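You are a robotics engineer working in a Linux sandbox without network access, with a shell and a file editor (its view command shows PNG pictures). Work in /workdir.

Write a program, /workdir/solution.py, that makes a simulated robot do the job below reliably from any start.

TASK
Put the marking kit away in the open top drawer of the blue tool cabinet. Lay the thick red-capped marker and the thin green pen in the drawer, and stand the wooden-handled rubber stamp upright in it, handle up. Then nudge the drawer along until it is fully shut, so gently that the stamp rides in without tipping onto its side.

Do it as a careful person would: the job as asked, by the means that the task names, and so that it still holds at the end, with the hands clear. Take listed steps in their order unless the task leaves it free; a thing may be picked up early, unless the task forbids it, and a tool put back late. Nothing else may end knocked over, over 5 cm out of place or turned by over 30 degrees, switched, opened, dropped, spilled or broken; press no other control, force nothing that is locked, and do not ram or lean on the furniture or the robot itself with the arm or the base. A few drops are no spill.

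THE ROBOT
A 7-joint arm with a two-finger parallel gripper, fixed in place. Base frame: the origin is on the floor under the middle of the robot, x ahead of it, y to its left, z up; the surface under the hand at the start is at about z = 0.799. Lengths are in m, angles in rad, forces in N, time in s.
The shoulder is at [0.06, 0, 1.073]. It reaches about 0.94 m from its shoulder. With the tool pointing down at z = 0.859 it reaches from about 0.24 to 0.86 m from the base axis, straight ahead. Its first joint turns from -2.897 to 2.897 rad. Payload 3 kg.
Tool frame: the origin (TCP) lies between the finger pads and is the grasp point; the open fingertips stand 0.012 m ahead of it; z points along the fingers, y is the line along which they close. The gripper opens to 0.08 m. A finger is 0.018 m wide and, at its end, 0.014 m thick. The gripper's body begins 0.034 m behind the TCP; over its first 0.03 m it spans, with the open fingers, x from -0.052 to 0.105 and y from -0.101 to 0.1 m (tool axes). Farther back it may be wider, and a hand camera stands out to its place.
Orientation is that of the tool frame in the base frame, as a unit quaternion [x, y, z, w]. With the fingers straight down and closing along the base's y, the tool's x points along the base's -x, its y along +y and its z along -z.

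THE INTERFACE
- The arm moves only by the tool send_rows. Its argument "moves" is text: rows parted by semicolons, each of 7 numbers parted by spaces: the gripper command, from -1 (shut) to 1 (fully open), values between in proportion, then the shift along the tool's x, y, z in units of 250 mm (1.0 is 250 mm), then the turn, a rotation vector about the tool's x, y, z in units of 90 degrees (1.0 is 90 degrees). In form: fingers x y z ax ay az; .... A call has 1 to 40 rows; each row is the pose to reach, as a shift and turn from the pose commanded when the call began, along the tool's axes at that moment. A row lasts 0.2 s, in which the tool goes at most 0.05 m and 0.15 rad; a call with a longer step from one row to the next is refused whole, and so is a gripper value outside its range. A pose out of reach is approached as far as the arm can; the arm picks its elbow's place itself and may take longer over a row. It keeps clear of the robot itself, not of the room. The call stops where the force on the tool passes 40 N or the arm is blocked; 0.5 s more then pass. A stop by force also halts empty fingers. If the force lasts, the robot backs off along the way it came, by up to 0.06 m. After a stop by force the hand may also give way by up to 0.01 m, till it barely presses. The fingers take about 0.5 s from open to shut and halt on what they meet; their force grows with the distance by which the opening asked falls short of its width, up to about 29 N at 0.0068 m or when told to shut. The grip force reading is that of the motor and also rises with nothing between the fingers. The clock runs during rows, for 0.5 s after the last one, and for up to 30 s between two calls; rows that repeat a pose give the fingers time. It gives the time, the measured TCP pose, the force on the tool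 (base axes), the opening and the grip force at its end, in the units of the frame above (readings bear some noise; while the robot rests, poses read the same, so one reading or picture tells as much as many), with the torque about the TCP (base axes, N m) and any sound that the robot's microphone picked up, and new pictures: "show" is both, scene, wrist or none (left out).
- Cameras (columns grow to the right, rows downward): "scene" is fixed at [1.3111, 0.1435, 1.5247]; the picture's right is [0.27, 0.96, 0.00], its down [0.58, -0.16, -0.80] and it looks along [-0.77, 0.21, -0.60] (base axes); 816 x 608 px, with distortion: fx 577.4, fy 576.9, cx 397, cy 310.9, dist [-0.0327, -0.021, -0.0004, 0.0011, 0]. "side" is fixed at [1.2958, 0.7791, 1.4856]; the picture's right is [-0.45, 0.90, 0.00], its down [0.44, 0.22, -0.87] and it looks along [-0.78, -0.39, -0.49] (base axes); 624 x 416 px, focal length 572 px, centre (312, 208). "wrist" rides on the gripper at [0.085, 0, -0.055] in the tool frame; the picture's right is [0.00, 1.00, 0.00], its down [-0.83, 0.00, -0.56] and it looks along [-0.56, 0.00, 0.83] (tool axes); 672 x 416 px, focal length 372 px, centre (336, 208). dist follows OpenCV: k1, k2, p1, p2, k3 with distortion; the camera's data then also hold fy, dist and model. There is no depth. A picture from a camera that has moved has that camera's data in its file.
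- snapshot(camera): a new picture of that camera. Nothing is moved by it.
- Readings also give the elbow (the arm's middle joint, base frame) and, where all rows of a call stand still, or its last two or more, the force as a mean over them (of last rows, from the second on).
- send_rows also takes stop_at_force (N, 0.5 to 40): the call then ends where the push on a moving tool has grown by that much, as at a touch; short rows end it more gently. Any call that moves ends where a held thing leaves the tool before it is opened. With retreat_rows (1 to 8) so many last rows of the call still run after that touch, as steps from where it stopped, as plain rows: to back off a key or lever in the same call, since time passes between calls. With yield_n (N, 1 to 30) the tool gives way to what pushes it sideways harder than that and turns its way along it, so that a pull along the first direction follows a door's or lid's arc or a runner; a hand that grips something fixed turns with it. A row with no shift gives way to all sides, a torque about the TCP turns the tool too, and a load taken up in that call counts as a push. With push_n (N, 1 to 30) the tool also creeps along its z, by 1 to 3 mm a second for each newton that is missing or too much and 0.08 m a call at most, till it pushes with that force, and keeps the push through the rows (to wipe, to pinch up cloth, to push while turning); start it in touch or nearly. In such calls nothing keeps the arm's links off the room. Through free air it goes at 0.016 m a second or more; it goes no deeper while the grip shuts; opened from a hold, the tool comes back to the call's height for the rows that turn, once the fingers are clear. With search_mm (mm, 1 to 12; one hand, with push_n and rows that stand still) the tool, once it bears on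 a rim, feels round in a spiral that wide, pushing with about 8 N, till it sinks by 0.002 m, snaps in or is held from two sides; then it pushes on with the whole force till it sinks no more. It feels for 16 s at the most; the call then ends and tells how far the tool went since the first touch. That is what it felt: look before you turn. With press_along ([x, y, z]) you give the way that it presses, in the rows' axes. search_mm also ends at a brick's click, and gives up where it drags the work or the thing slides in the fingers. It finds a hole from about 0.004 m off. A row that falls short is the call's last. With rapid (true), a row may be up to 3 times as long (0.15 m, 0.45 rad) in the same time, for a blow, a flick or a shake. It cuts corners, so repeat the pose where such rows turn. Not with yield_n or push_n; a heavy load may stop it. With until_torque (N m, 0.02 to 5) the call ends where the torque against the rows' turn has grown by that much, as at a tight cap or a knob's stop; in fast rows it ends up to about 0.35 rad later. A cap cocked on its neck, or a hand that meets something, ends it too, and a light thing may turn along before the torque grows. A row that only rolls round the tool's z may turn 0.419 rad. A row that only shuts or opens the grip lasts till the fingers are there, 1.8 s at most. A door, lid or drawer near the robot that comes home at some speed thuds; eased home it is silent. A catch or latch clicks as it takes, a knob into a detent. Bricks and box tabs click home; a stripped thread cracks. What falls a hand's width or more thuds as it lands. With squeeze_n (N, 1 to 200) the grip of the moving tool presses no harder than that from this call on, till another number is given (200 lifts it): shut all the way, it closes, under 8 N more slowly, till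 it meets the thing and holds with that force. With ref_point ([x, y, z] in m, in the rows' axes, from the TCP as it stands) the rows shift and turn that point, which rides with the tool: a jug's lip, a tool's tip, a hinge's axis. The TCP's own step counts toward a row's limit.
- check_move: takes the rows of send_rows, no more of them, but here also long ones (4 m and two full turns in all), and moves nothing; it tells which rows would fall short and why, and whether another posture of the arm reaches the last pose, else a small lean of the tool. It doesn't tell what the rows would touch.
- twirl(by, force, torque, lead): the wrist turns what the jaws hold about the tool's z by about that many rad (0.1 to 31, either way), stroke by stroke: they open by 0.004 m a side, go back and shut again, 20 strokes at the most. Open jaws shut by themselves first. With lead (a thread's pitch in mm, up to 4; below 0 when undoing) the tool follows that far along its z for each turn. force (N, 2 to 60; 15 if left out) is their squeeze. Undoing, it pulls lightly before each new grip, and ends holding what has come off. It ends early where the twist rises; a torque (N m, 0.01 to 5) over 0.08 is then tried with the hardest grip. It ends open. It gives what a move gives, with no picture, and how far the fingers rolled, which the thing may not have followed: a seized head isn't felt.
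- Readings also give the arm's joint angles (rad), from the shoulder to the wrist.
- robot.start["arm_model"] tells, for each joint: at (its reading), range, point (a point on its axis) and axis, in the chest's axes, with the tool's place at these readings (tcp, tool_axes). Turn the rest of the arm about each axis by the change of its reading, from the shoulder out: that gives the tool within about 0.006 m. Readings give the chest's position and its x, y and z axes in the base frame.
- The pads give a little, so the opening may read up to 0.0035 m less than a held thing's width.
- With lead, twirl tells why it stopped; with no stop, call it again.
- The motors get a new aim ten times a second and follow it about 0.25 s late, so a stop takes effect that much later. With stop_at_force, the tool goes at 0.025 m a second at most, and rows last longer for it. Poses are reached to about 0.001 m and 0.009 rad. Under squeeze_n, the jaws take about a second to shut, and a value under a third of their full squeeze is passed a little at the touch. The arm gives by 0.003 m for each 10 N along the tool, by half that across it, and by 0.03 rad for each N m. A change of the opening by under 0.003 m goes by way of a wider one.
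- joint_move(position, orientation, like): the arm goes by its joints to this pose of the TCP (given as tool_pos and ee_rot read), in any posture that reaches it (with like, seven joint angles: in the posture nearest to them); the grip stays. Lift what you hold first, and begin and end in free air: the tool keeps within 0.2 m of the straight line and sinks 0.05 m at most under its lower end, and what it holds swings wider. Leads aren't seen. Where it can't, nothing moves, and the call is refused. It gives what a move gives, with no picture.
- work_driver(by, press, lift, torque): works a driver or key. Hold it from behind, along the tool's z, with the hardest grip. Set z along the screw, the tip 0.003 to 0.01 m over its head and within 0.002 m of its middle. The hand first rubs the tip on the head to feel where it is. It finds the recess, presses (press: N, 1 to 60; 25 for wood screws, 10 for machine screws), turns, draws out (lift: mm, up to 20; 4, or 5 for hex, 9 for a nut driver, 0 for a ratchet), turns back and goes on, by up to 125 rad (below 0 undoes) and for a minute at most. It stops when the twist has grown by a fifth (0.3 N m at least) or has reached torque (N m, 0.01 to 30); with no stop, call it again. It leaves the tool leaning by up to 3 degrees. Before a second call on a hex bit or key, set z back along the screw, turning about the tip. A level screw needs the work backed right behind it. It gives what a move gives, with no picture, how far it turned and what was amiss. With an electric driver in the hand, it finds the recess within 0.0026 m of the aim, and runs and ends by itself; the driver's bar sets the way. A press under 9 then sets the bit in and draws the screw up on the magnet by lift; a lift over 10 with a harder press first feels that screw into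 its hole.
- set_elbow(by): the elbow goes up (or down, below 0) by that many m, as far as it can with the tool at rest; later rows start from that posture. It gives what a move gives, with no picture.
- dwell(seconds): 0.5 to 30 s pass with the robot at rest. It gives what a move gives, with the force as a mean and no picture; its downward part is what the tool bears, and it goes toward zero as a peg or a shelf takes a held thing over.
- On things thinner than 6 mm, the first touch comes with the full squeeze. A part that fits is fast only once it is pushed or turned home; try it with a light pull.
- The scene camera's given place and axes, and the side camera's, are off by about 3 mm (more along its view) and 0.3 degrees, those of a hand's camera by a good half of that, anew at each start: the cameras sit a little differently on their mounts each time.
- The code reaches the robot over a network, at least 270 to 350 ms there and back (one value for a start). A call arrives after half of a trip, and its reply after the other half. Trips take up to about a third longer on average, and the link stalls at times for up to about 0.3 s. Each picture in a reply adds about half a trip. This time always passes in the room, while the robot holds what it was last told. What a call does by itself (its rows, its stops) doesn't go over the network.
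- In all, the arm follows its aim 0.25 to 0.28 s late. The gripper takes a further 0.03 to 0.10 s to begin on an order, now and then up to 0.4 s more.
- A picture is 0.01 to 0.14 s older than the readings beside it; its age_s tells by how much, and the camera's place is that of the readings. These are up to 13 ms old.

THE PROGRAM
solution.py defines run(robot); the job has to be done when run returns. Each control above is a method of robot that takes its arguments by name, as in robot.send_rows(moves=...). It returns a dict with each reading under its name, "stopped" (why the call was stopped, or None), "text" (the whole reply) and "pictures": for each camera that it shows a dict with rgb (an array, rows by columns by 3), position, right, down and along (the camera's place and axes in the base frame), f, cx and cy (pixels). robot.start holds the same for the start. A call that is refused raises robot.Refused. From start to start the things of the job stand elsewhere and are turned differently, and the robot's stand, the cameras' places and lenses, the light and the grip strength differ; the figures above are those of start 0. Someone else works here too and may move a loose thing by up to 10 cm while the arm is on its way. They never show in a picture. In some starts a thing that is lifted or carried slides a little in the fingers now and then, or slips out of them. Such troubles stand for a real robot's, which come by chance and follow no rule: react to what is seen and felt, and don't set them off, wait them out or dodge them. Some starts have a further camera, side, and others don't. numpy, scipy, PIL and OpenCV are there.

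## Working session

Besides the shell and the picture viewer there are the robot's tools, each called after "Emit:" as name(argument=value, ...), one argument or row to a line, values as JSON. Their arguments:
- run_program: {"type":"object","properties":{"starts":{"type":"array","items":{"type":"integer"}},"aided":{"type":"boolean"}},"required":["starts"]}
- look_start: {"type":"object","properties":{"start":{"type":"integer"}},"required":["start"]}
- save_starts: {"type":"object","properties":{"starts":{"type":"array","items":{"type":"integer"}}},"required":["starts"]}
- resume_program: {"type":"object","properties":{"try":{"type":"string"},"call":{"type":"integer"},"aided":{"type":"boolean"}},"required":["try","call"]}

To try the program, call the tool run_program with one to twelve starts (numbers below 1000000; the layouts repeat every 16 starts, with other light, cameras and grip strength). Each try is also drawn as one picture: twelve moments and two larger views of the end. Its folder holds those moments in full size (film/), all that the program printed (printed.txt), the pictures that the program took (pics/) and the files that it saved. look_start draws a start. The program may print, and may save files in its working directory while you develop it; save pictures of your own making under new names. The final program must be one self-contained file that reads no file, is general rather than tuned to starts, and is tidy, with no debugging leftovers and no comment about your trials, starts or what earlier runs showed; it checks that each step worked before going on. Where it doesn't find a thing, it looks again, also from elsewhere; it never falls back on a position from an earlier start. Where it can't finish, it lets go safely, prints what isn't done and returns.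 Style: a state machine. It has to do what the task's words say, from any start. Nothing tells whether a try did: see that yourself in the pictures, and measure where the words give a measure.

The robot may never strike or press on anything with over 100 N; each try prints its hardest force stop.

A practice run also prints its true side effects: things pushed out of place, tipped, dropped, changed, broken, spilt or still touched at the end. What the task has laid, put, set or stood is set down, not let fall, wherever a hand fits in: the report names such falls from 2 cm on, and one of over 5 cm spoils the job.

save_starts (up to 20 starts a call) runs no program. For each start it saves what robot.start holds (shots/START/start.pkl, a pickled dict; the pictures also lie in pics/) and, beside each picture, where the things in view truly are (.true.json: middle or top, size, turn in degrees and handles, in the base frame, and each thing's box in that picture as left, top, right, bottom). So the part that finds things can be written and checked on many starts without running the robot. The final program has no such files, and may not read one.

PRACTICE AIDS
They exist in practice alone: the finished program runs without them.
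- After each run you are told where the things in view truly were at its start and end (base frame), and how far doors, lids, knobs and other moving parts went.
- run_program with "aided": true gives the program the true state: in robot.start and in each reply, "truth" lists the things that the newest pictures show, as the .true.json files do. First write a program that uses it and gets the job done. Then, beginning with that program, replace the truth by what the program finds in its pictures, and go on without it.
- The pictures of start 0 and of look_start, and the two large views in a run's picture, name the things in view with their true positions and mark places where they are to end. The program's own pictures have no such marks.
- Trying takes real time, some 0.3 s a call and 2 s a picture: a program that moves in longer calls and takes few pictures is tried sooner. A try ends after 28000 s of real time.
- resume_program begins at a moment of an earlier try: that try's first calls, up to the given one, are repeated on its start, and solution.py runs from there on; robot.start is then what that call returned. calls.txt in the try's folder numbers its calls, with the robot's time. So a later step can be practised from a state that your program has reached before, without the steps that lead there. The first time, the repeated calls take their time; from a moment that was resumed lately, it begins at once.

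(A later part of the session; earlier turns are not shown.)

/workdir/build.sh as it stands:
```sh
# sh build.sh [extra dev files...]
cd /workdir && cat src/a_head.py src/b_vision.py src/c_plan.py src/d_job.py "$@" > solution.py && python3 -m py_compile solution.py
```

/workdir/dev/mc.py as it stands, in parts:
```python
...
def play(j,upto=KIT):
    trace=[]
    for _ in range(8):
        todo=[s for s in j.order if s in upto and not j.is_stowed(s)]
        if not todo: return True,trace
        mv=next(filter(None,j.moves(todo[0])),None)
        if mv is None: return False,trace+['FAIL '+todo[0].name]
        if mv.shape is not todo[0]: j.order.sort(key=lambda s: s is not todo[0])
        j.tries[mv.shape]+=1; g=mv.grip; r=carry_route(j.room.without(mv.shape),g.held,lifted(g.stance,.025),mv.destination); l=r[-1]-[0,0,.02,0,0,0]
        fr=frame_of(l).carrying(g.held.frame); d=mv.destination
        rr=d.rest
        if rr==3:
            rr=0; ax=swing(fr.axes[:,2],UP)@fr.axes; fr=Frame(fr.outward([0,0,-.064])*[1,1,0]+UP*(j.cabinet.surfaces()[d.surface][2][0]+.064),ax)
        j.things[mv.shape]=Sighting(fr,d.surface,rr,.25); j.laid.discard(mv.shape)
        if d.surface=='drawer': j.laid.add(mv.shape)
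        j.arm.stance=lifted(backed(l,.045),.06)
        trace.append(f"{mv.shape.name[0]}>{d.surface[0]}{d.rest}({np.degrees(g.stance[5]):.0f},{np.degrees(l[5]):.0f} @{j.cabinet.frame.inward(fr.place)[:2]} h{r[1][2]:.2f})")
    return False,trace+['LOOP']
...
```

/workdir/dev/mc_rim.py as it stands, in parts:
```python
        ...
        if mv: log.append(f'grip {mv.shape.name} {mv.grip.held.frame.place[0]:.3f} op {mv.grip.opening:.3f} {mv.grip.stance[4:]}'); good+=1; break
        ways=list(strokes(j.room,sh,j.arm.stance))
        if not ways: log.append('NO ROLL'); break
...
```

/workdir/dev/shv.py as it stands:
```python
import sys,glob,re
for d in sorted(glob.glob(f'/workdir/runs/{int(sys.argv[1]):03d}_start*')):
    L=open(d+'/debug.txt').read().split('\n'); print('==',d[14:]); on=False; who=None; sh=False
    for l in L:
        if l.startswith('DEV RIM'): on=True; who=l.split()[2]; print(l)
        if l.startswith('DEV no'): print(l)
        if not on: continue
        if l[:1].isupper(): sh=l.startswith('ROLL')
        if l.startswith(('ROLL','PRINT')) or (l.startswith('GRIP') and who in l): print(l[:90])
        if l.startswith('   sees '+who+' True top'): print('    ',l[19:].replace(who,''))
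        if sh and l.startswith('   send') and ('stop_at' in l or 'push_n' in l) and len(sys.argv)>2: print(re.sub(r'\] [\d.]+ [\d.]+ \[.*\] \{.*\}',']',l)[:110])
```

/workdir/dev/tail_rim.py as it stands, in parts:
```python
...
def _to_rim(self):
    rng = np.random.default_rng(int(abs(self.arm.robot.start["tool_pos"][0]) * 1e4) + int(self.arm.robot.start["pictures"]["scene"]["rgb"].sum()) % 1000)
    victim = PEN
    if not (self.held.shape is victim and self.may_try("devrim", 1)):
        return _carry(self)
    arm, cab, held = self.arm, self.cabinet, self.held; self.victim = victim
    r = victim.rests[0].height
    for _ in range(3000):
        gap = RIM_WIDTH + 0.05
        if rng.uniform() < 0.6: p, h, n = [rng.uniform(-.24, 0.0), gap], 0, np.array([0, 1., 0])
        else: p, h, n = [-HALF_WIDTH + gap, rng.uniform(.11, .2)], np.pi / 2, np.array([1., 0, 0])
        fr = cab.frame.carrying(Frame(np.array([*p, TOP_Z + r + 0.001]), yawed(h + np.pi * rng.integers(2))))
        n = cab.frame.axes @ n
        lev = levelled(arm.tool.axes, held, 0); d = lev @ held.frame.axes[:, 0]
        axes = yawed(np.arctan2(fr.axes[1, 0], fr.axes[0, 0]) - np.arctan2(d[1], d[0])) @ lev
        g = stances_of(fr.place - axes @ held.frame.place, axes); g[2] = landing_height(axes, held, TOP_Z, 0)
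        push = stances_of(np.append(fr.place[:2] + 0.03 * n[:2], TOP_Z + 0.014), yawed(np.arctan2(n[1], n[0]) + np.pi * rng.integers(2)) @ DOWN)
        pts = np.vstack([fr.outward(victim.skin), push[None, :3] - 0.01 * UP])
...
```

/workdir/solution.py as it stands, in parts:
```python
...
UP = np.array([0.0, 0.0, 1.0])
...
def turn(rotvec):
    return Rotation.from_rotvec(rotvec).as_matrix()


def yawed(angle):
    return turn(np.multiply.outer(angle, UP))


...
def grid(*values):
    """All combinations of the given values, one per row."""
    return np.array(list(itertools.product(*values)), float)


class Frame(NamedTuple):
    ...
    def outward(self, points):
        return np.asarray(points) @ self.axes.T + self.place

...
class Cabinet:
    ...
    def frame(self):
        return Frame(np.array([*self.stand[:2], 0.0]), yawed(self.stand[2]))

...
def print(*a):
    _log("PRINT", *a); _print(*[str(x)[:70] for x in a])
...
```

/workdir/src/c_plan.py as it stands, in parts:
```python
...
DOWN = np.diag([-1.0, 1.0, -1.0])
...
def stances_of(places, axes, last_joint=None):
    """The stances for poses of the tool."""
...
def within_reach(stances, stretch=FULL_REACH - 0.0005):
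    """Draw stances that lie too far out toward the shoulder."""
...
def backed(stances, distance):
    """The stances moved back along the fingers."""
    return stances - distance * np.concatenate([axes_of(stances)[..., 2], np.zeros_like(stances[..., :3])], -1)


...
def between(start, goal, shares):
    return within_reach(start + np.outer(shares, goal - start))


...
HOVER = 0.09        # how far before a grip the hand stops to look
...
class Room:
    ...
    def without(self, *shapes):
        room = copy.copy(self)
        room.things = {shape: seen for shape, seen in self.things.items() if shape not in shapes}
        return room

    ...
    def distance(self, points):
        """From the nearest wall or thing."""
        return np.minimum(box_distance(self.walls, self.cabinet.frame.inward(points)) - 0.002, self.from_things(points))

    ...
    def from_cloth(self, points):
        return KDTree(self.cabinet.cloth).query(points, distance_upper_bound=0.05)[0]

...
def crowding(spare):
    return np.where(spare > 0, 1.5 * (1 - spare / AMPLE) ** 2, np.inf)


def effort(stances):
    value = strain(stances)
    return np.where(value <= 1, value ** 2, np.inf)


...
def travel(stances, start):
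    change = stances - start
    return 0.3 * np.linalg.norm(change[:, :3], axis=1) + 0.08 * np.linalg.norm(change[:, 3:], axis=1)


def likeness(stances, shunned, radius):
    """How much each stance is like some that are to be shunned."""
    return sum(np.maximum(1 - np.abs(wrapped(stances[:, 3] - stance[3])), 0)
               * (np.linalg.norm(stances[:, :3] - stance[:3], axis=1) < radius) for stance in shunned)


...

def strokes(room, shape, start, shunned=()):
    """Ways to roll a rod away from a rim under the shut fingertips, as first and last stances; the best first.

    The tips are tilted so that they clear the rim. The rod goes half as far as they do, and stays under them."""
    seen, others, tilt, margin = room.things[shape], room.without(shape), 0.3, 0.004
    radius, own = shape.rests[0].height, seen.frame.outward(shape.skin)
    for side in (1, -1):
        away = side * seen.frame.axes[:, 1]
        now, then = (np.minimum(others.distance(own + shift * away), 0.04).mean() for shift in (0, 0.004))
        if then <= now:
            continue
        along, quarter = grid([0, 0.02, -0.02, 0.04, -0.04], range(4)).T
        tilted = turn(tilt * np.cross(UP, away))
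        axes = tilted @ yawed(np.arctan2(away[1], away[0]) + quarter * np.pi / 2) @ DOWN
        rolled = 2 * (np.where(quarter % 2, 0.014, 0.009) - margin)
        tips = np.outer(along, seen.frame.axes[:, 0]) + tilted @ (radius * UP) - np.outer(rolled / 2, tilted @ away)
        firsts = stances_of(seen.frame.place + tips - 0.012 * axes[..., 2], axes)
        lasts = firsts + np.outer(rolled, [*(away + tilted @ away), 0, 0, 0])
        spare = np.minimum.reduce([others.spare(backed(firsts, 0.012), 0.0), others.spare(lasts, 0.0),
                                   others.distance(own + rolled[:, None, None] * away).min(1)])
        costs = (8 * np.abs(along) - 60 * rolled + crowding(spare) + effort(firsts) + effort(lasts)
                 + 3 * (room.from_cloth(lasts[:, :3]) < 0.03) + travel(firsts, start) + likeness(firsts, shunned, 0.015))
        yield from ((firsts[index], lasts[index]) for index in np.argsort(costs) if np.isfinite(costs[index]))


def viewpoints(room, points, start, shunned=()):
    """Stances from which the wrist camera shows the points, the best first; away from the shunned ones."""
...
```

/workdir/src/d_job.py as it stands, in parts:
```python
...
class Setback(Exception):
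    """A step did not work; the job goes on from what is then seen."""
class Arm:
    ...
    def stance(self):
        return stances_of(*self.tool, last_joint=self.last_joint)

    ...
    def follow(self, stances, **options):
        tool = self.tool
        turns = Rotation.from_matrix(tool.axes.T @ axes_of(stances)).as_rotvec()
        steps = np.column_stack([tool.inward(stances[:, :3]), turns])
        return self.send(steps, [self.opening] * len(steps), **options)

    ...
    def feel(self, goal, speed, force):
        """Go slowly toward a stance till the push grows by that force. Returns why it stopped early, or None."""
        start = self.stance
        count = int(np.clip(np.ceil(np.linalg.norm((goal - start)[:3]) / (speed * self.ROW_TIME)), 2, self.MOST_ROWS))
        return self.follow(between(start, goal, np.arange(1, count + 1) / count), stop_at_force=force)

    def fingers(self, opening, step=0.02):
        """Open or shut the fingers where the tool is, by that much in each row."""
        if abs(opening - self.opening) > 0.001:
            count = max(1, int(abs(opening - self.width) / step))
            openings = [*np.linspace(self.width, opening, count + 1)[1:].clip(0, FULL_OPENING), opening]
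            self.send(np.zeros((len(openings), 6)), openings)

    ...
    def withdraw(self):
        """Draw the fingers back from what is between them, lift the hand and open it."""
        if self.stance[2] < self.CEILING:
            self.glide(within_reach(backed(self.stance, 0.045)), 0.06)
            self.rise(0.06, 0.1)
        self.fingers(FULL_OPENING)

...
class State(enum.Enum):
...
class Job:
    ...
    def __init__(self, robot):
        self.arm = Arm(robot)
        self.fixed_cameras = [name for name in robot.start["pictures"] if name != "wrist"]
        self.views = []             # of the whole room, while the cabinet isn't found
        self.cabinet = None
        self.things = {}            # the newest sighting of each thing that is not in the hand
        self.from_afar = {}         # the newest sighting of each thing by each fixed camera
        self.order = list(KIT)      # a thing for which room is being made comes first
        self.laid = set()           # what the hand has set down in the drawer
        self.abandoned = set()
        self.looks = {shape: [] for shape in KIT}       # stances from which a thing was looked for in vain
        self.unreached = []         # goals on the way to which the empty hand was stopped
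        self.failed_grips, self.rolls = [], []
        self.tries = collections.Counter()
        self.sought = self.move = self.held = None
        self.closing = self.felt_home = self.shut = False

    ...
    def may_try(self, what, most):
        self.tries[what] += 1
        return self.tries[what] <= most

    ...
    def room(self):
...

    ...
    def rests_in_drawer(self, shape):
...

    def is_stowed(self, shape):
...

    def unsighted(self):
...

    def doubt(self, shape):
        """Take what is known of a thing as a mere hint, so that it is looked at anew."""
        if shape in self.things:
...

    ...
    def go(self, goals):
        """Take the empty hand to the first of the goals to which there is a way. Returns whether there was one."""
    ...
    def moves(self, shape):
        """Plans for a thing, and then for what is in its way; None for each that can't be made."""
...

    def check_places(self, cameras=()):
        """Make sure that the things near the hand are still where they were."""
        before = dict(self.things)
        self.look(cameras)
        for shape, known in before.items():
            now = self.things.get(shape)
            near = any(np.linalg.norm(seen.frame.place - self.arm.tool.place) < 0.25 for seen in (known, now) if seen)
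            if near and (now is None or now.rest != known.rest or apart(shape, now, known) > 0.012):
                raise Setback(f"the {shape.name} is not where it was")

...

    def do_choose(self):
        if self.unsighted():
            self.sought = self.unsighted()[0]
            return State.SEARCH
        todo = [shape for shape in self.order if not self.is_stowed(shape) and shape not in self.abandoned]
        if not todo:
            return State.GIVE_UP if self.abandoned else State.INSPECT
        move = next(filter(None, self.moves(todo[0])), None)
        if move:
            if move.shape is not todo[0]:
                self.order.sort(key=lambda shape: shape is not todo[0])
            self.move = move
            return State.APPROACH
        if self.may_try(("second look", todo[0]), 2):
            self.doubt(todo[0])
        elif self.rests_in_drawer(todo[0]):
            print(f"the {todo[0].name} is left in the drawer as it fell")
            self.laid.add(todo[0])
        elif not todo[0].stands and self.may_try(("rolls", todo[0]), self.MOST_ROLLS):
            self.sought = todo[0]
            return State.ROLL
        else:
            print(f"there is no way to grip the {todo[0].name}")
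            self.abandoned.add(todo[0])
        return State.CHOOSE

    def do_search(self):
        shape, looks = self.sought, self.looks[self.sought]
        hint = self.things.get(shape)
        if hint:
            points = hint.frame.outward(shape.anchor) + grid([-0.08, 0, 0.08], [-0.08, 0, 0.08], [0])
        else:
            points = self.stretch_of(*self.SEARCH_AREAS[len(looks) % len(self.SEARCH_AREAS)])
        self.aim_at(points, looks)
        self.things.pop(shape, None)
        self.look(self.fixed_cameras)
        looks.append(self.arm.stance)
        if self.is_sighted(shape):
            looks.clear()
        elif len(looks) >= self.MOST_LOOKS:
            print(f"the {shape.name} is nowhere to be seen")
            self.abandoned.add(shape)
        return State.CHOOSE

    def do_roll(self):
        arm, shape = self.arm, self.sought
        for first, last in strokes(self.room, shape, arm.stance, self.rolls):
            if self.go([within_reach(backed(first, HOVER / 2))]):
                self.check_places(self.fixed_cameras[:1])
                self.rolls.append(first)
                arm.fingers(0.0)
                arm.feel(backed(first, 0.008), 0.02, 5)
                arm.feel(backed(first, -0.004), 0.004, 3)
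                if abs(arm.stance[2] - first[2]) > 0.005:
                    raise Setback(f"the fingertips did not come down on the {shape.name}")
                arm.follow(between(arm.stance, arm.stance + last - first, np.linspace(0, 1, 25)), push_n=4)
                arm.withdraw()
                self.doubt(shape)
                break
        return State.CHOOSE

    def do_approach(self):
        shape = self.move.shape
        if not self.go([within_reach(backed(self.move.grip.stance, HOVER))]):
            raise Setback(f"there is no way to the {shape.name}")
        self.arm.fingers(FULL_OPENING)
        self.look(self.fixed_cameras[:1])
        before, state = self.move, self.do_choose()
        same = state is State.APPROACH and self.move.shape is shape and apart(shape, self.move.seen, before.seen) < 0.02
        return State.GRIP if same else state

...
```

Emit:
run_program(
  starts=[0,3,8,10,13,14],
  aided=true,
)

```text
start 0: the program ran to its end; ended at 319 s after 118 calls; force stops 0; side effects: none; picture: runs/027_start0/film.png
truly, at the start (base frame, m): marker pen middle [0.431, 0.718, 0.969], turned -65.0 degrees; top tool cabinet drawer inside top [0.55, 0.299, 0.799], turned 0.0 degrees; pen middle [0.275, 0.706, 0.965], turned -102.0 degrees; rubber stamp middle [0.434, 0.602, 0.999], turned -72.0 degrees; top tool cabinet drawer middle [0.55, 0.199, 0.841], slid to 0.36 (shut 0.0, open 0.375)
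truly, at the end (base frame, m): marker pen middle [0.69, 0.295, 0.808], turned -90.0 degrees; top tool cabinet drawer inside top [0.55, 0.299, 0.799], turned 0.0 degrees; pen middle [0.401, 0.267, 0.804], turned -90.0 degrees; rubber stamp middle [0.434, 0.602, 0.999], turned -72.0 degrees; top tool cabinet drawer middle [0.55, 0.199, 0.841], slid to 0.36 (shut 0.0, open 0.375); second tool cabinet drawer middle [0.55, 0.559, 0.694], slid to 0.0 (shut 0.0, open 0.375); polishing cloth middle [0.581, 0.67, 0.961]; lab beaker middle [0.73, 0.56, 1.007], turned 90.0 degrees
truly, parts that move: top tool cabinet drawer slides from 0 (shut) to 375 (open) mm: 360 at the start, 360 to 360 on the way, 360 at the end; second tool cabinet drawer slides from 0 (shut) to 375 (open) mm: 0 at the start, 0 to 0 on the way, 0 at the end; third tool cabinet drawer slides from 0 (shut) to 375 (open) mm: 0 at the start, 0 to 0 on the way, 0 at the end
Not done: the stamp is not put away; the drawer is not shut.

start 3: the program ran to its end; ended at 333 s after 131 calls; force stops 0; side effects: none; picture: runs/027_start3/film.png
truly, at the start (base frame, m): marker pen middle [0.407, 0.686, 0.969], turned -11.0 degrees; top tool cabinet drawer inside top [0.55, 0.399, 0.799], turned 0.0 degrees; pen middle [0.28, 0.619, 0.965], turned 96.0 degrees; rubber stamp middle [0.273, 0.718, 0.999], turned 180.0 degrees; top tool cabinet drawer middle [0.55, 0.299, 0.841], slid to 0.36 (shut 0.0, open 0.375)
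truly, at the end (base frame, m): marker pen middle [0.4, 0.364, 0.808], turned -90.0 degrees; top tool cabinet drawer inside top [0.55, 0.399, 0.799], turned 0.0 degrees; pen middle [0.7, 0.333, 0.804], turned -16.0 degrees; rubber stamp middle [0.272, 0.74, 0.999], turned -105.0 degrees; top tool cabinet drawer middle [0.55, 0.299, 0.841], slid to 0.36 (shut 0.0, open 0.375); lab beaker middle [0.726, 0.661, 1.007], turned 90.0 degrees; second tool cabinet drawer middle [0.55, 0.659, 0.694], slid to 0.0 (shut 0.0, open 0.375); polishing cloth middle [0.58, 0.77, 0.961]
truly, parts that move: top tool cabinet drawer slides from 0 (shut) to 375 (open) mm: 360 at the start, 360 to 360 on the way, 360 at the end; second tool cabinet drawer slides from 0 (shut) to 375 (open) mm: 0 at the start, 0 to 0 on the way, 0 at the end; third tool cabinet drawer slides from 0 (shut) to 375 (open) mm: 0 at the start, 0 to 0 on the way, 0 at the end
Not done: the stamp is not put away; the drawer is not shut.

start 8: the program ran to its end; ended at 269 s after 105 calls; force stops 0; side effects: none; picture: runs/027_start8/film.png
truly, at the start (base frame, m): marker pen middle [0.346, 0.604, 0.969], turned -163.0 degrees; top tool cabinet drawer inside top [0.5, 0.249, 0.799], turned 0.0 degrees; pen middle [0.252, 0.551, 0.965], turned 94.0 degrees; rubber stamp middle [0.323, 0.785, 0.999], turned -2.0 degrees; top tool cabinet drawer middle [0.5, 0.149, 0.841], slid to 0.36 (shut 0.0, open 0.375); parts bin middle [-0.33, 0.59, 1.293], turned 0.0 degrees
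truly, at the end (base frame, m): marker pen middle [0.649, 0.218, 0.808], turned -90.0 degrees; top tool cabinet drawer inside top [0.5, 0.249, 0.799], turned 0.0 degrees; pen middle [0.35, 0.224, 0.804], turned -41.0 degrees; rubber stamp middle [0.323, 0.785, 0.999], turned -2.0 degrees; top tool cabinet drawer middle [0.5, 0.149, 0.841], slid to 0.36 (shut 0.0, open 0.375); second tool cabinet drawer middle [0.5, 0.509, 0.694], slid to 0.0 (shut 0.0, open 0.375); polishing cloth middle [0.531, 0.62, 0.961]
truly, parts that move: top tool cabinet drawer slides from 0 (shut) to 375 (open) mm: 360 at the start, 360 to 360 on the way, 360 at the end; second tool cabinet drawer slides from 0 (shut) to 375 (open) mm: 0 at the start, 0 to 0 on the way, 0 at the end; third tool cabinet drawer slides from 0 (shut) to 375 (open) mm: 0 at the start, 0 to 0 on the way, 0 at the end
Not done: the stamp is not put away; the drawer is not shut.

start 10: the program ran to its end; ended at 278 s after 111 calls; force stops 0; side effects: none; picture: runs/027_start10/film.png
truly, at the start (base frame, m): marker pen middle [0.52, 0.566, 0.969], turned 2.0 degrees; top tool cabinet drawer inside top [0.65, 0.199, 0.799], turned 0.0 degrees; pen middle [0.38, 0.434, 0.965], turned -125.0 degrees; rubber stamp middle [0.494, 0.711, 0.999], turned -149.0 degrees; top tool cabinet drawer middle [0.65, 0.099, 0.841], slid to 0.36 (shut 0.0, open 0.375)
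truly, at the end (base frame, m): marker pen middle [0.805, 0.167, 0.808], turned 90.0 degrees; top tool cabinet drawer inside top [0.65, 0.199, 0.799], turned 0.0 degrees; pen middle [0.509, 0.142, 0.805], turned 88.0 degrees; rubber stamp middle [0.494, 0.711, 0.999], turned -149.0 degrees; top tool cabinet drawer middle [0.65, 0.099, 0.841], slid to 0.36 (shut 0.0, open 0.375); second tool cabinet drawer middle [0.65, 0.459, 0.694], slid to 0.0 (shut 0.0, open 0.375)
truly, parts that move: top tool cabinet drawer slides from 0 (shut) to 375 (open) mm: 360 at the start, 360 to 360 on the way, 360 at the end; second tool cabinet drawer slides from 0 (shut) to 375 (open) mm: 0 at the start, 0 to 0 on the way, 0 at the end; third tool cabinet drawer slides from 0 (shut) to 375 (open) mm: 0 at the start, 0 to 0 on the way, 0 at the end
Not done: the stamp is not put away; the drawer is not shut.

start 13: the program ran to its end; ended at 310 s after 127 calls; force stops 0; side effects: none; picture: runs/027_start13/film.png
truly, at the start (base frame, m): marker pen middle [0.527, -0.429, 0.969], turned -158.0 degrees; top tool cabinet drawer inside top [0.299, -0.55, 0.799], turned -90.0 degrees; pen middle [0.549, -0.315, 0.965], turned 158.0 degrees; rubber stamp middle [0.852, -0.258, 0.999], turned -38.0 degrees; top tool cabinet drawer middle [0.199, -0.55, 0.841], slid to 0.36 (shut 0.0, open 0.375)
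truly, at the end (base frame, m): marker pen middle [0.266, -0.699, 0.808], turned -180.0 degrees; top tool cabinet drawer inside top [0.299, -0.55, 0.799], turned -90.0 degrees; pen middle [0.323, -0.402, 0.803], turned 0.0 degrees; rubber stamp middle [0.852, -0.258, 0.999], turned -38.0 degrees; top tool cabinet drawer middle [0.199, -0.55, 0.841], slid to 0.36 (shut 0.0, open 0.375); second tool cabinet drawer middle [0.559, -0.55, 0.694], slid to 0.0 (shut 0.0, open 0.375); polishing cloth middle [0.67, -0.581, 0.961]
truly, parts that move: top tool cabinet drawer slides from 0 (shut) to 375 (open) mm: 360 at the start, 360 to 360 on the way, 360 at the end; second tool cabinet drawer slides from 0 (shut) to 375 (open) mm: 0 at the start, 0 to 0 on the way, 0 at the end; third tool cabinet drawer slides from 0 (shut) to 375 (open) mm: 0 at the start, 0 to 0 on the way, 0 at the end
carry: the move was stopped in row 2: the held thing left the tool; th
Not done: the stamp is not put away; the drawer is not shut.

start 14: the program ran to its end; ended at 324 s after 128 calls; force stops 0; side effects: none; picture: runs/027_start14/film.png
truly, at the start (base frame, m): marker pen middle [0.49, 0.796, 0.969], turned 76.0 degrees; top tool cabinet drawer inside top [0.6, 0.349, 0.799], turned 0.0 degrees; pen middle [0.465, 0.538, 0.965], turned -176.0 degrees; rubber stamp middle [0.412, 0.718, 0.999], turned 13.0 degrees; top tool cabinet drawer middle [0.6, 0.249, 0.841], slid to 0.36 (shut 0.0, open 0.375); parts bin middle [-0.23, 0.69, 1.293], turned 0.0 degrees
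truly, at the end (base frame, m): marker pen middle [0.751, 0.402, 0.808], turned 90.0 degrees; top tool cabinet drawer inside top [0.6, 0.349, 0.799], turned 0.0 degrees; pen middle [0.747, 0.252, 0.804], turned -35.0 degrees; rubber stamp middle [0.318, 0.688, 0.999], turned 75.0 degrees; top tool cabinet drawer middle [0.6, 0.249, 0.841], slid to 0.36 (shut 0.0, open 0.375); lab beaker middle [0.803, 0.61, 1.007], turned 90.0 degrees; second tool cabinet drawer middle [0.6, 0.609, 0.694], slid to 0.0 (shut 0.0, open 0.375); polishing cloth middle [0.631, 0.72, 0.961]
truly, parts that move: top tool cabinet drawer slides from 0 (shut) to 375 (open) mm: 360 at the start, 360 to 360 on the way, 360 at the end; second tool cabinet drawer slides from 0 (shut) to 375 (open) mm: 0 at the start, 0 to 0 on the way, 0 at the end; third tool cabinet drawer slides from 0 (shut) to 375 (open) mm: 0 at the start, 0 to 0 on the way, 0 at the end
Not done: the stamp is not put away; the drawer is not shut.
```

```bash
cd /workdir && python3 dev/shv.py 27 v | sed -e 's/ \[0\.[0-9 ]* [01]\.[0-9 ]*\] err/ err/' | awk '/^     /{if(prev!="s")print; prev="s"; next} {prev=""; print}' | cut -c1-100; grep -h '^GRIP.*>top' runs/027*/debug.txt; grep -B2 -A1 'no longer' runs/026_start9/debug.txt | sed -e 's/\[[-0-9., ]*\] {/{/' | cut -c1-150
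```

```text
== 027_start0
DEV RIM pen [-0.178  0.058]
     p 0 [0.3743 0.4531 0.965 ] -2 0.24 err 2mm tilt 54
ROLL #67 
     p 0 [0.3716 0.4523 0.965 ] -3 0.15 err 1mm tilt 54
   send #73 202.8 10 [0.3541, 0.4534, 0.9916] [-0.8, -0.7, -0.3] None
   send #74 206.5 16 [0.3533, 0.45, 0.9842] [0.4, -0.2, 0.3] stopped in row 14: the force on the too
   send #75 212.5 25 [0.3549, 0.4888, 0.9763] [0.2, 0.8, 2.6] None
     p 0 [0.3743 0.469  0.965 ] -2 0.24 err 0mm tilt 162
ROLL #82 
     p 0 [0.3723 0.4676 0.965 ] -2 0.15 err 2mm tilt 162
   send #88 248.6 10 [0.3543, 0.467, 0.9916] [-0.4, 0.5, -0.2] None
   send #89 252.2 15 [0.354, 0.4653, 0.9841] [0.1, -0.7, 0.9] stopped in row 14: the force on the to
   send #90 258.1 25 [0.3557, 0.5051, 0.9835] [0.8, -0.2, 3.8] None
     p 0 [0.3767 0.5082 0.965 ] -2 0.24 err 2mm tilt 179
GRIP #100 pen>drawer0
     p 0 [0.3756 0.5067 0.965 ] -2 0.15 err 1mm tilt 179
PRINT Not done: the stamp is not put away; the drawer is not shut.
== 027_start10
DEV RIM pen [-0.16   0.058]
     p 0 [0.4964 0.353  0.965 ] -2 0.24 err 1mm tilt 54
ROLL #71 
     p 0 [0.492  0.3528 0.965 ] -2 0.16 err 4mm tilt 54
   send #77 196.1 10 [0.4966, 0.3508, 0.992] [-0.3, 0.8, 0.1] None
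   send #78 199.7 16 [0.497, 0.3485, 0.9843] [-0.2, 1.4, 0.4] stopped in row 14: the force on the to
   send #79 205.5 25 [0.4991, 0.3868, 0.9782] [0.0, -0.8, 3.0] None
     p 0 [0.497  0.3716 0.965 ] -2 0.24 err 1mm tilt 179
GRIP #92 pen>drawer0
     p 0 [0.499 0.372 0.965] -2 0.18 err 2mm tilt 179
PRINT Not done: the stamp is not put away; the drawer is not shut.
== 027_start13
DEV RIM pen [-0.085  0.058]
     p 0 [ 0.4527 -0.4649  0.965 ] 92 0.24 err 2mm tilt 179
ROLL #67 
     p 0 [ 0.4525 -0.4635  0.965 ] 93 0.13 err 2mm tilt 179
   send #73 196.7 10 [0.4502, -0.4661, 0.9923] [-0.2, -0.4, 0.8] None
   send #74 200.6 16 [0.4488, -0.4664, 0.9842] [-0.2, 0.7, 0.1] stopped in row 15: the force on the 
   send #75 206.4 25 [0.488, -0.465, 0.9781] [1.0, -0.3, 4.1] None
     p 0 [ 0.4728 -0.4634  0.965 ] 92 0.24 err 1mm tilt 54
GRIP #86 pen>drawer0
     p 0 [ 0.4719 -0.4614  0.965 ] 93 0.16 err 3mm tilt 54
PRINT carry: the move was stopped in row 2: the held thing left the tool; the commanded po
     p 0 [ 0.4755 -0.4619  0.965 ] 92 0.24 err 2mm tilt 54
GRIP #108 pen>drawer0
     p 0 [ 0.4747 -0.4619  0.965 ] 93 0.13 err 2mm tilt 54
PRINT Not done: the stamp is not put away; the drawer is not shut.
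== 027_start14
DEV RIM pen [-0.228  0.058]
     p 0 [0.3726 0.5022 0.965 ] -2 0.24 err 1mm tilt 54
ROLL #89 
     p 0 [0.3689 0.5022 0.965 ] -2 0.16 err 3mm tilt 54
   send #95 247.8 10 [0.3734, 0.4992, 0.9915] [0.7, -0.2, -0.1] None
   send #96 251.2 15 [0.3726, 0.4978, 0.9845] [0.2, -0.2, -0.4] stopped in row 13: the force on the 
   send #97 257.2 25 [0.3738, 0.5363, 0.9787] [-0.7, 0.0, 3.7] None
     p 0 [0.3733 0.5221 0.965 ] -2 0.24 err 2mm tilt 179
GRIP #109 pen>drawer0
     p 0 [0.3743 0.5216 0.965 ] -2 0.15 err 3mm tilt 179
PRINT Not done: the stamp is not put away; the drawer is not shut.
== 027_start3
DEV RIM pen [-0.209  0.058]
     p 0 [0.341  0.5525 0.965 ] -2 0.23 err 1mm tilt 54
ROLL #70 
     p 0 [0.3413 0.5521 0.965 ] -2 0.13 err 1mm tilt 54
   send #75 192.7 10 [0.342, 0.5499, 0.9915] [-0.1, -0.2, 0.0] None
   send #76 196.2 15 [0.3422, 0.5482, 0.9845] [0.6, -0.2, 1.1] stopped in row 14: the force on the t
   send #77 202.0 25 [0.3437, 0.5871, 0.9783] [-0.3, -1.1, 3.3] None
     p 0 [0.3406 0.5717 0.965 ] -2 0.24 err 2mm tilt 179
GRIP #110 pen>drawer0
     p 0 [0.3417 0.5724 0.965 ] -3 0.14 err 2mm tilt 179
PRINT Not done: the stamp is not put away; the drawer is not shut.
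== 027_start8
DEV RIM pen [-0.282  0.144]
     p 0 [0.1743 0.5326 0.965 ] -93 0.25 err 1mm tilt 54
ROLL #65 
     p 0 [0.1746 0.5355 0.965 ] -93 0.16 err 2mm tilt 54
   send #71 187.2 10 [0.1716, 0.5314, 0.9917] [0.7, 0.1, -0.8] None
   send #72 190.6 15 [0.1699, 0.5311, 0.9844] [0.7, 0.5, -0.1] stopped in row 13: the force on the t
   send #73 196.5 25 [0.2087, 0.5305, 0.9785] [0.9, 1.3, 6.1] None
     p 0 [0.1935 0.5324 0.965 ] -93 0.24 err 2mm tilt 179
GRIP #84 pen>drawer0
     p 0 [0.193  0.5325 0.965 ] -93 0.18 err 2mm tilt 179
PRINT Not done: the stamp is not put away; the drawer is not shut.
GRIP #5 stamp>top0
GRIP #88 stamp>top0
   send #38 92.5 5 [0.378, 0.5277, 0.9975] [-0.3, -0.4, -0.1] 0.0111 38.9 {} None
   send #39 94.3 2 [0.3779, 0.5274, 1.0145] [0.5, 0.8, 0.2] 0.0002 33.5 {} None
PRINT carry: the pen is no longer in the fingers
RECOVER #39 
```

```bash
cd /workdir && python3 - <<'E'
p='src/d_job.py'; s=open(p).read()
a=s.index('    def do_choose('); b=s.index('    def do_search(')
new='''    def do_choose(self):
        if self.unsighted():
            self.sought = self.unsighted()[0]
            return State.SEARCH
        todo = [shape for shape in self.order if not self.is_stowed(shape) and shape not in self.abandoned]
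        if not todo and self.abandoned and self.may_try("second rounds", 1):
            self.abandoned.clear()      # with the rest put away, there may be a way now
            return State.CHOOSE
        if not todo:
            return State.GIVE_UP if self.abandoned else State.INSPECT
        shape = self.sought = todo[0]
        move = next(filter(None, self.moves(shape)), None)
        if move:
            if move.shape is not shape:
                self.order.sort(key=lambda other: other is not shape)
            self.move = move
            return State.APPROACH
        if self.may_try(("second look", shape), 2):
            self.doubt(shape)
        elif self.rests_in_drawer(shape):
            print(f"the {shape.name} is left in the drawer as it fell")
            self.laid.add(shape)
        elif not shape.stands and self.may_try(("rolls", shape), self.MOST_ROLLS) and self.strokes():
            return State.ROLL
        else:
            print(f"there is no way to grip the {shape.name}")
            self.abandoned.add(shape)
        return State.CHOOSE

'''
s=s[:a]+new+s[b:]
a=s.index('    def do_roll('); b=s.index('    def do_approach(')
new='''    def do_roll(self):
        arm, shape = self.arm, self.sought
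        first, last = self.strokes()[0]
        self.rolled_from.append(first)
        if not self.go([within_reach(backed(first, HOVER / 2))]):
            raise Setback(f"there is no way to the {shape.name}")
        self.check_places(self.fixed_cameras[:1])
        arm.fingers(0.0)
        if not arm.feel(backed(first, 0.008), 0.02, 5):
            arm.feel(backed(first, -0.004), 0.004, 3)
        if abs(arm.stance[2] - first[2]) > 0.005:
            raise Setback(f"the fingertips did not come down on the {shape.name}")
        arm.follow(between(arm.stance, arm.stance + last - first, np.linspace(0, 1, 25)), push_n=4)
        arm.withdraw()
        self.doubt(shape)
        return State.CHOOSE

'''
s=s[:a]+new+s[b:]
old='''    def check_places(self, cameras=()):'''
new='''    def strokes(self):
        return list(rolling_strokes(self.room, self.sought, self.arm.stance, self.rolled_from))

'''+old
s=s.replace(old,new)
s=s.replace("        self.failed_grips, self.rolls = [], []\n","        self.failed_grips, self.rolled_from = [], []\n")
open(p,'w').write(s)
p='src/c_plan.py'; s=open(p).read()
s=s.replace("def strokes(room, shape, start, shunned=()):","def rolling_strokes(room, shape, start, shunned=()):")
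open(p,'w').write(s)
E
sed -i 's/list(strokes(/list(rolling_strokes(/' dev/mc_rim.py
sh build.sh; awk 'length>120' solution.py; sed -n '/^def rolling_strokes/,/^def viewpoints/p' src/c_plan.py; grep -l '^GRIP #[0-9] stamp>top' runs/*/debug.txt | tr '\n' ' '
(OMP_NUM_THREADS=1 timeout 500 python3 dev/mc.py plain 0 16 v | sed -e 's/ @\[[^]]*\]//g' > dev/mc_a.txt 2>&1 &); OMP_NUM_THREADS=1 timeout 500 python3 dev/mc.py moved 0 160 | sed -e 's/ @\[[^]]*\]//g' ; cat dev/mc_a.txt
```

```text
                 + 3 * (room.from_cloth(lasts[:, :3]) < 0.03) + travel(firsts, start) + likeness(firsts, shunned, 0.015))
def rolling_strokes(room, shape, start, shunned=()):
    """Ways to roll a rod away from a rim under the shut fingertips, as first and last stances; the best first.

    The tips are tilted so that they clear the rim. The rod goes half as far as they do, and stays under them."""
    seen, others, tilt, margin = room.things[shape], room.without(shape), 0.3, 0.004
    radius, own = shape.rests[0].height, seen.frame.outward(shape.skin)
    for side in (1, -1):
        away = side * seen.frame.axes[:, 1]
        now, then = (np.minimum(others.distance(own + shift * away), 0.04).mean() for shift in (0, 0.004))
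        if then <= now:
            continue
        along, quarter = grid([0, 0.02, -0.02, 0.04, -0.04], range(4)).T
        tilted = turn(tilt * np.cross(UP, away))
        axes = tilted @ yawed(np.arctan2(away[1], away[0]) + quarter * np.pi / 2) @ DOWN
        rolled = 2 * (np.where(quarter % 2, 0.014, 0.009) - margin)
        tips = np.outer(along, seen.frame.axes[:, 0]) + tilted @ (radius * UP) - np.outer(rolled / 2, tilted @ away)
        firsts = stances_of(seen.frame.place + tips - 0.012 * axes[..., 2], axes)
        lasts = firsts + np.outer(rolled, [*(away + tilted @ away), 0, 0, 0])
        spare = np.minimum.reduce([others.spare(backed(firsts, 0.012), 0.0), others.spare(lasts, 0.0),
                                   others.distance(own + rolled[:, None, None] * away).min(1)])
        costs = (8 * np.abs(along) - 60 * rolled + crowding(spare) + effort(firsts) + effort(lasts)
                 + 3 * (room.from_cloth(lasts[:, :3]) < 0.03) + travel(firsts, start) + likeness(firsts, shunned, 0.015))
        yield from ((firsts[index], lasts[index]) for index in np.argsort(costs) if np.isfinite(costs[index]))


def viewpoints(room, points, start, shunned=()):
runs/005_start14/debug.txt runs/006_start14/debug.txt runs/012_start206/debug.txt runs/013_start222/debug.txt runs/021_start41006/debug.txt runs/022_start14/debug.txt runs/022_start15/debug.txt runs/022_start5/debug.txt runs/022_start7/debug.txt runs/027_start14/debug.txt 6 pen [-0.31  0.33] dir -93 r0.87 m>d0(0,0 h1.01) FAIL pen 2s
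16 pen [-0.32  0.29] dir -96 r0.75 m>d0(-17,-17 h1.13) FAIL pen 6s
22 stamp [-0.2   0.38] dir 179 r0.93 m>d0(0,0 h1.01) p>d0(-17,-17 h1.01) FAIL stamp 0s
86 stamp [-0.18  0.4 ] dir -173 r0.96 m>d0(0,0 h1.01) p>d0(-17,-17 h1.01) FAIL stamp 0s
118 pen [-0.31  0.27] dir -95 r0.81 m>d0(0,0 h1.01) FAIL pen 4s
134 stamp [-0.24  0.42] dir -177 r0.97 m>d0(0,0 h1.01) p>d0(-17,-17 h1.01) FAIL stamp 0s
135 pen [-0.31  0.1 ] dir 85 r0.56 m>d0(25,25 h1.01) FAIL pen 9s
moved 153 of 160
0  m>d0(-17,-17 h1.13) p>d0(0,0 h1.03) s>d0(0,0 h1.06) 1s
1  m>d0(-17,-17 h1.17) p>d0(0,0 h1.01) s>d0(0,0 h1.06) 1s
2  m>d0(0,0 h1.10) p>d0(0,0 h1.01) s>d0(-35,-35 h1.06) 1s
3  m>d0(8,8 h1.01) p>d0(0,0 h1.10) s>d0(0,0 h1.06) 1s
4  m>d0(0,0 h1.13) p>d0(0,0 h1.01) s>d0(0,0 h1.06) 1s
5  m>d0(17,17 h1.10) p>d0(-17,-17 h1.13) s>d0(0,0 h1.06) 1s
6  m>d0(0,0 h1.01) p>d0(-17,-17 h1.01) s>d0(40,40 h1.06) 1s
7  m>d0(25,25 h1.01) p>d0(0,0 h1.01) s>d0(-30,-30 h1.13) 1s
8  m>d0(0,0 h1.03) p>d0(0,0 h1.01) s>d0(-20,-20 h1.06) 1s
9  m>d0(-8,-8 h1.17) p>d0(0,0 h1.01) s>d0(50,50 h1.13) 1s
10  m>d0(0,0 h1.04) p>d0(0,0 h1.01) s>d0(-20,-20 h1.13) 1s
11  m>d0(0,0 h1.01) p>d0(0,0 h1.01) s>d0(-30,-30 h1.06) 0s
12  m>d0(0,0 h1.13) p>d0(0,0 h1.01) s>d0(-15,-15 h1.17) 1s
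13  m>d0(0,0 h1.10) p>d0(0,0 h1.01) s>d0(-20,-20 h1.13) 1s
14  s>t0(-15,-15 h1.05) m>d0(-25,-25 h1.17) p>d0(0,0 h1.01) s>d0(0,0 h1.06) 2s
15  m>d0(0,0 h1.10) p>d0(-8,-8 h1.01) s>d0(45,45 h1.06) 1s
plain 16 of 16
```

```bash
cd /workdir && python3 - <<'E'
p='src/c_plan.py'; s=open(p).read()
a=s.index('def rolling_strokes('); b=s.index('def viewpoints(')
new='''def rolling_strokes(room, shape, start, shunned=()):
    """Ways to roll a rod away from a rim under the shut fingertips, as first and last stances; the best first.

    The tips are tilted so that they clear the rim. The rod goes half as far as they do, and stays under them."""
    seen, others, tilt, margin = room.things[shape], room.without(shape), 0.3, 0.004
    own, length, across = seen.frame.outward(shape.skin), *seen.frame.axes.T[:2]
    away = max((across, -across), key=lambda way: np.minimum(others.distance(own + margin * way), 0.04).mean())
    along, quarter = grid([0, 0.02, -0.02, 0.04, -0.04], range(4)).T
    tilted = turn(tilt * np.cross(UP, away))
    axes = tilted @ yawed(np.arctan2(away[1], away[0]) + quarter * np.pi / 2) @ DOWN
    rolled = 2 * (np.where(quarter % 2, 0.014, 0.009) - margin)
    tips = np.outer(along, length) + tilted @ (shape.rests[0].height * UP) - np.outer(rolled / 2, tilted @ away)
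    firsts = stances_of(seen.frame.place + tips - 0.012 * axes[..., 2], axes)
    lasts = firsts + np.outer(rolled, [*(away + tilted @ away), 0, 0, 0])
    spare = np.minimum.reduce([others.spare(backed(firsts, 0.012), 0.0), others.spare(lasts, 0.0),
                               others.distance(own + rolled[:, None, None] * away).min(1)])
    costs = (8 * np.abs(along) - 60 * rolled + crowding(spare) + 3 * (room.from_cloth(lasts[:, :3]) < 0.03)
             + effort(firsts) + effort(lasts) + travel(firsts, start) + likeness(firsts, shunned, 0.015))
    return [(firsts[index], lasts[index]) for index in np.argsort(costs) if np.isfinite(costs[index])]


'''
s=s[:a]+new+s[b:]
s=s.replace("    own, length, across = seen.frame.outward(shape.skin), *seen.frame.axes.T[:2]\n","    own, (length, across, _) = seen.frame.outward(shape.skin), seen.frame.axes.T\n")
open(p,'w').write(s)
p='src/d_job.py'; s=open(p).read()
s=s.replace("return list(rolling_strokes(self.room, self.sought, self.arm.stance, self.rolled_from))","return rolling_strokes(self.room, self.sought, self.arm.stance, self.rolled_from)")
open(p,'w').write(s)
p='dev/mc.py'; s=open(p).read()
s=s.replace("        if mv is None: return False,trace+['FAIL '+todo[0].name]\n","""        if mv is None:
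            j.sought=sh=todo[0]; ways=[] if sh.stands else j.strokes()
            if ways:
                f,l=ways[0]; fr=j.things[sh].frame; j.things[sh]=j.things[sh]._replace(frame=Frame(fr.place+(l-f)[:3]*[.5,.5,0],fr.axes)); trace.append('ROLL'); continue
            return False,trace+['FAIL '+todo[0].name]
""")
open(p,'w').write(s)
E
sh build.sh; awk 'length>120' solution.py; (OMP_NUM_THREADS=1 timeout 500 python3 dev/mc_rim.py 100 30 | grep -v ' grip ' > dev/mc_a.txt 2>&1 &); OMP_NUM_THREADS=1 timeout 500 python3 dev/mc.py moved 0 160 | sed -e 's/ @\[[^]]*\]//g' ; cat dev/mc_a.txt; python3 dev/moves.py 2>&1 | tail -45 | cut -c1-120
```

```text
6 pen [-0.31  0.33] dir -93 r0.87 m>d0(0,0 h1.01) FAIL pen 2s
22 stamp [-0.2   0.38] dir 179 r0.93 m>d0(0,0 h1.01) p>d0(-17,-17 h1.01) FAIL stamp 0s
86 stamp [-0.18  0.4 ] dir -173 r0.96 m>d0(0,0 h1.01) p>d0(-17,-17 h1.01) FAIL stamp 0s
134 stamp [-0.24  0.42] dir -177 r0.97 m>d0(0,0 h1.01) p>d0(-17,-17 h1.01) FAIL stamp 0s
moved 156 of 160
005_start14 pen (-0.135,0.048,-177)->(-0.094,0.051,4) d0.04 pen (-0.094,0.051,4)->(-0.138,0.048,-177) d0.04
005_start9 marker (-0.114,0.263,-84)->(-0.182,0.278,-85) d0.07
006_start5 marker (-0.112,0.179,80)->(-0.133,0.273,82) d0.10
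006_start8 marker (-0.154,0.216,-163)->(-0.161,0.141,-157) d0.08
007_start18 pen (-0.307,0.146,-84)->(-0.282,0.088,-85) d0.06
007_start20 pen (-0.171,0.163,-22)->(-0.182,0.068,-32) d0.10
010_start104 pen (-0.251,0.166,93)->(-0.279,0.221,95) d0.06
012_start205 pen (-0.233,0.113,-113)->(-0.216,0.180,-113) d0.07
012_start209 marker (-0.140,0.371,-113)->(-0.209,0.375,61) d0.07
013_start213 pen (-0.263,0.200,-72)->(-0.283,0.116,-72) d0.09
013_start214 marker (-0.254,0.101,-73)->(-0.190,0.086,-71) d0.07
013_start218 pen (-0.269,0.098,-126)->(-0.215,0.158,-126) d0.08
013_start222 marker (-0.114,0.313,77)->(-0.149,0.384,80) d0.08
013_start223 pen (-0.224,0.093,90)->(-0.145,0.106,80) d0.08
015_start201 marker (-0.111,0.266,-84)->(-0.129,0.240,96) d0.03
015_start203 marker (-0.230,0.081,102)->(-0.178,0.101,98) d0.06
017_start5008 pen (-0.275,0.268,-103)->(-0.301,0.213,-103) d0.06
017_start5009 pen (-0.169,0.137,-161)->(-0.186,0.071,-161) d0.07
017_start70007 marker (-0.230,0.292,13)->(-0.255,0.233,16) d0.06
017_start900009 marker (-0.115,0.265,-83)->(-0.093,0.207,-82) d0.06
018_start3016 pen (-0.252,0.167,94)->(-0.222,0.221,95) d0.06
018_start3017 pen (-0.068,0.029,-166)->(-0.096,0.039,-165) d0.03
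018_start3019 pen (-0.291,0.135,104)->(-0.280,0.086,104) d0.05
019_start0 marker (-0.117,0.279,-65)->(-0.162,0.363,-65) d0.09
022_start15 pen (-0.225,0.094,90)->(-0.238,0.161,90) d0.07
025_start2 marker (-0.108,0.126,-106)->(-0.167,0.016,-0) d0.12 marker (-0.167,0.016,-0)->(-0.197,0.023,6) d0.03 marker (
025_start4 pen (-0.169,0.163,-22)->(-0.136,0.014,-2) d0.15
025_start6 marker (-0.255,0.103,-73)->(-0.184,0.017,1) d0.11 marker (-0.184,0.017,1)->(-0.208,0.023,7) d0.03 marker (-0.
025_start9 pen (-0.067,0.028,-167)->(-0.180,0.014,-178) d0.11 pen (-0.205,0.015,-174)->(-0.244,0.022,-169) d0.04
026_start2 marker (-0.110,0.126,-106)->(-0.169,0.016,-0) d0.12
026_start4 pen (-0.169,0.163,-22)->(-0.136,0.014,-2) d0.15 pen (-0.136,0.014,-2)->(-0.074,0.034,-2) d0.07
027_start0 pen (-0.273,0.269,-103)->(-0.176,0.014,-2) d0.27 pen (-0.178,0.028,-2)->(-0.173,0.069,-2) d0.04
027_start10 pen (-0.270,0.096,-125)->(-0.157,0.014,-2) d0.14
027_start13 pen (-0.233,0.113,-113)->(-0.087,0.014,-178) d0.18
027_start14 pen (-0.133,0.050,-176)->(-0.228,0.014,-2) d0.10
027_start3 pen (-0.273,0.083,96)->(-0.211,0.014,-2) d0.09
027_start8 pen (-0.251,0.165,94)->(-0.327,0.144,-93) d0.08
```

```bash
cd /workdir && cat dev/mc_a.txt; sed -i 's/victim = PEN/victim = (MARKER, PEN)[rng.integers(2)]/; s/rng.uniform() < 0.6/rng.uniform() < 0.3/' dev/tail_rim.py; sh build.sh dev/debug_tail.py dev/tail_rim.py
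```

```text
100 pen left -0.325 0.211 a-0.02 r0.62 NO ROLL 9s
101 marker left -0.303 0.283 a-0.16 r0.97 NO ROLL 0s
108 marker left -0.323 0.097 a-0.00 r0.56 NO ROLL 9s
110 pen left -0.319 0.273 a-0.01 r0.81 NO ROLL 4s
111 marker front -0.022 0.032 a0.07 r0.79 NO ROLL 6s
123 marker left -0.321 0.259 a0.03 r0.90 NO ROLL 2s
126 marker front -0.228 0.019 a0.01 r0.63 NO ROLL 9s
127 pen front -0.162 0.024 a-0.15 r0.74 NO ROLL 9s
22 of 30
```

Emit:
run_program(
  starts=[1,12,7],
  aided=true,
)

```text
start 1: the program ran to its end; ended at 108 s after 48 calls; force stops 0; side effects: none; picture: runs/028_start1/film.png
truly, at the start (base frame, m): marker pen middle [0.809, -0.41, 0.969], turned 158.0 degrees; top tool cabinet drawer inside top [0.299, -0.55, 0.799], turned -90.0 degrees; pen middle [0.576, -0.382, 0.965], turned 109.0 degrees; rubber stamp middle [0.657, -0.442, 0.999], turned -119.0 degrees; top tool cabinet drawer middle [0.199, -0.55, 0.841], slid to 0.36 (shut 0.0, open 0.375)
truly, at the end (base frame, m): marker pen middle [0.299, -0.697, 0.808], turned 180.0 degrees; top tool cabinet drawer inside top [0.299, -0.55, 0.799], turned -90.0 degrees; pen middle [0.576, -0.382, 0.965], turned 109.0 degrees; rubber stamp middle [0.657, -0.442, 0.999], turned -119.0 degrees; top tool cabinet drawer middle [0.199, -0.55, 0.841], slid to 0.36 (shut 0.0, open 0.375); lab beaker middle [0.592, -0.78, 1.007], turned 0.0 degrees; second tool cabinet drawer middle [0.559, -0.55, 0.694], slid to 0.0 (shut 0.0, open 0.375); polishing cloth middle [0.67, -0.581, 0.961]
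truly, parts that move: top tool cabinet drawer slides from 0 (shut) to 375 (open) mm: 360 at the start, 360 to 360 on the way, 360 at the end; second tool cabinet drawer slides from 0 (shut) to 375 (open) mm: 0 at the start, 0 to 0 on the way, 0 at the end; third tool cabinet drawer slides from 0 (shut) to 375 (open) mm: 0 at the start, 0 to 0 on the way, 0 at the end
carry: the move was stopped in row 9: the held thing left the tool; th
Not done: the pen is not put away; the stamp is not put away; the draw

start 12: the program ran to its end; ended at 291 s after 107 calls; force stops 0; side effects: none; picture: runs/028_start12/film.png
truly, at the start (base frame, m): marker pen middle [0.771, 0.074, 0.969], turned -121.0 degrees; top tool cabinet drawer inside top [0.6, -0.248, 0.799], turned -45.0 degrees; pen middle [0.596, 0.081, 0.965], turned 160.0 degrees; rubber stamp middle [0.786, 0.34, 0.999], turned 104.0 degrees; top tool cabinet drawer middle [0.53, -0.319, 0.841], slid to 0.36 (shut 0.0, open 0.375)
truly, at the end (base frame, m): marker pen middle [0.686, -0.377, 0.808], turned -134.0 degrees; top tool cabinet drawer inside top [0.6, -0.248, 0.799], turned -45.0 degrees; pen middle [0.486, -0.154, 0.804], turned -119.0 degrees; rubber stamp middle [0.786, 0.34, 0.999], turned 104.0 degrees; top tool cabinet drawer middle [0.53, -0.319, 0.841], slid to 0.36 (shut 0.0, open 0.375); polishing cloth middle [0.884, -0.008, 0.961]
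truly, parts that move: top tool cabinet drawer slides from 0 (shut) to 375 (open) mm: 360 at the start, 360 to 360 on the way, 360 at the end; third tool cabinet drawer slides from 0 (shut) to 375 (open) mm: 0 at the start, 0 to 0 on the way, 0 at the end
Not done: the stamp is not put away; the drawer is not shut.

start 7: the program ran to its end; ended at 216 s after 87 calls; force stops 0; side effects: none; picture: runs/028_start7/film.png
truly, at the start (base frame, m): marker pen middle [0.778, -0.269, 0.969], turned -76.0 degrees; top tool cabinet drawer inside top [0.349, -0.5, 0.799], turned -90.0 degrees; pen middle [0.584, -0.237, 0.965], turned -2.0 degrees; rubber stamp middle [0.898, -0.222, 0.999], turned -109.0 degrees; top tool cabinet drawer middle [0.249, -0.5, 0.841], slid to 0.36 (shut 0.0, open 0.375); parts bin middle [0.69, 0.33, 1.293], turned -90.0 degrees
truly, at the end (base frame, m): marker pen middle [0.319, -0.652, 0.809], turned 0.0 degrees; top tool cabinet drawer inside top [0.349, -0.5, 0.799], turned -90.0 degrees; pen middle [0.584, -0.237, 0.965], turned -2.0 degrees; rubber stamp middle [0.898, -0.222, 0.999], turned -109.0 degrees; top tool cabinet drawer middle [0.249, -0.5, 0.841], slid to 0.36 (shut 0.0, open 0.375); lab beaker middle [0.64, -0.73, 1.007], turned 0.0 degrees; second tool cabinet drawer middle [0.609, -0.5, 0.694], slid to 0.0 (shut 0.0, open 0.375); polishing cloth middle [0.72, -0.531, 0.961]; measuring jug middle [0.8, -0.71, 1.032], turned 0.0 degrees
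truly, parts that move: top tool cabinet drawer slides from 0 (shut) to 375 (open) mm: 360 at the start, 360 to 360 on the way, 360 at the end; second tool cabinet drawer slides from 0 (shut) to 375 (open) mm: 0 at the start, 0 to 0 on the way, 0 at the end; third tool cabinet drawer slides from 0 (shut) to 375 (open) mm: 0 at the start, 0 to 0 on the way, 0 at the end
Not done: the pen is not put away; the stamp is not put away; the draw
```

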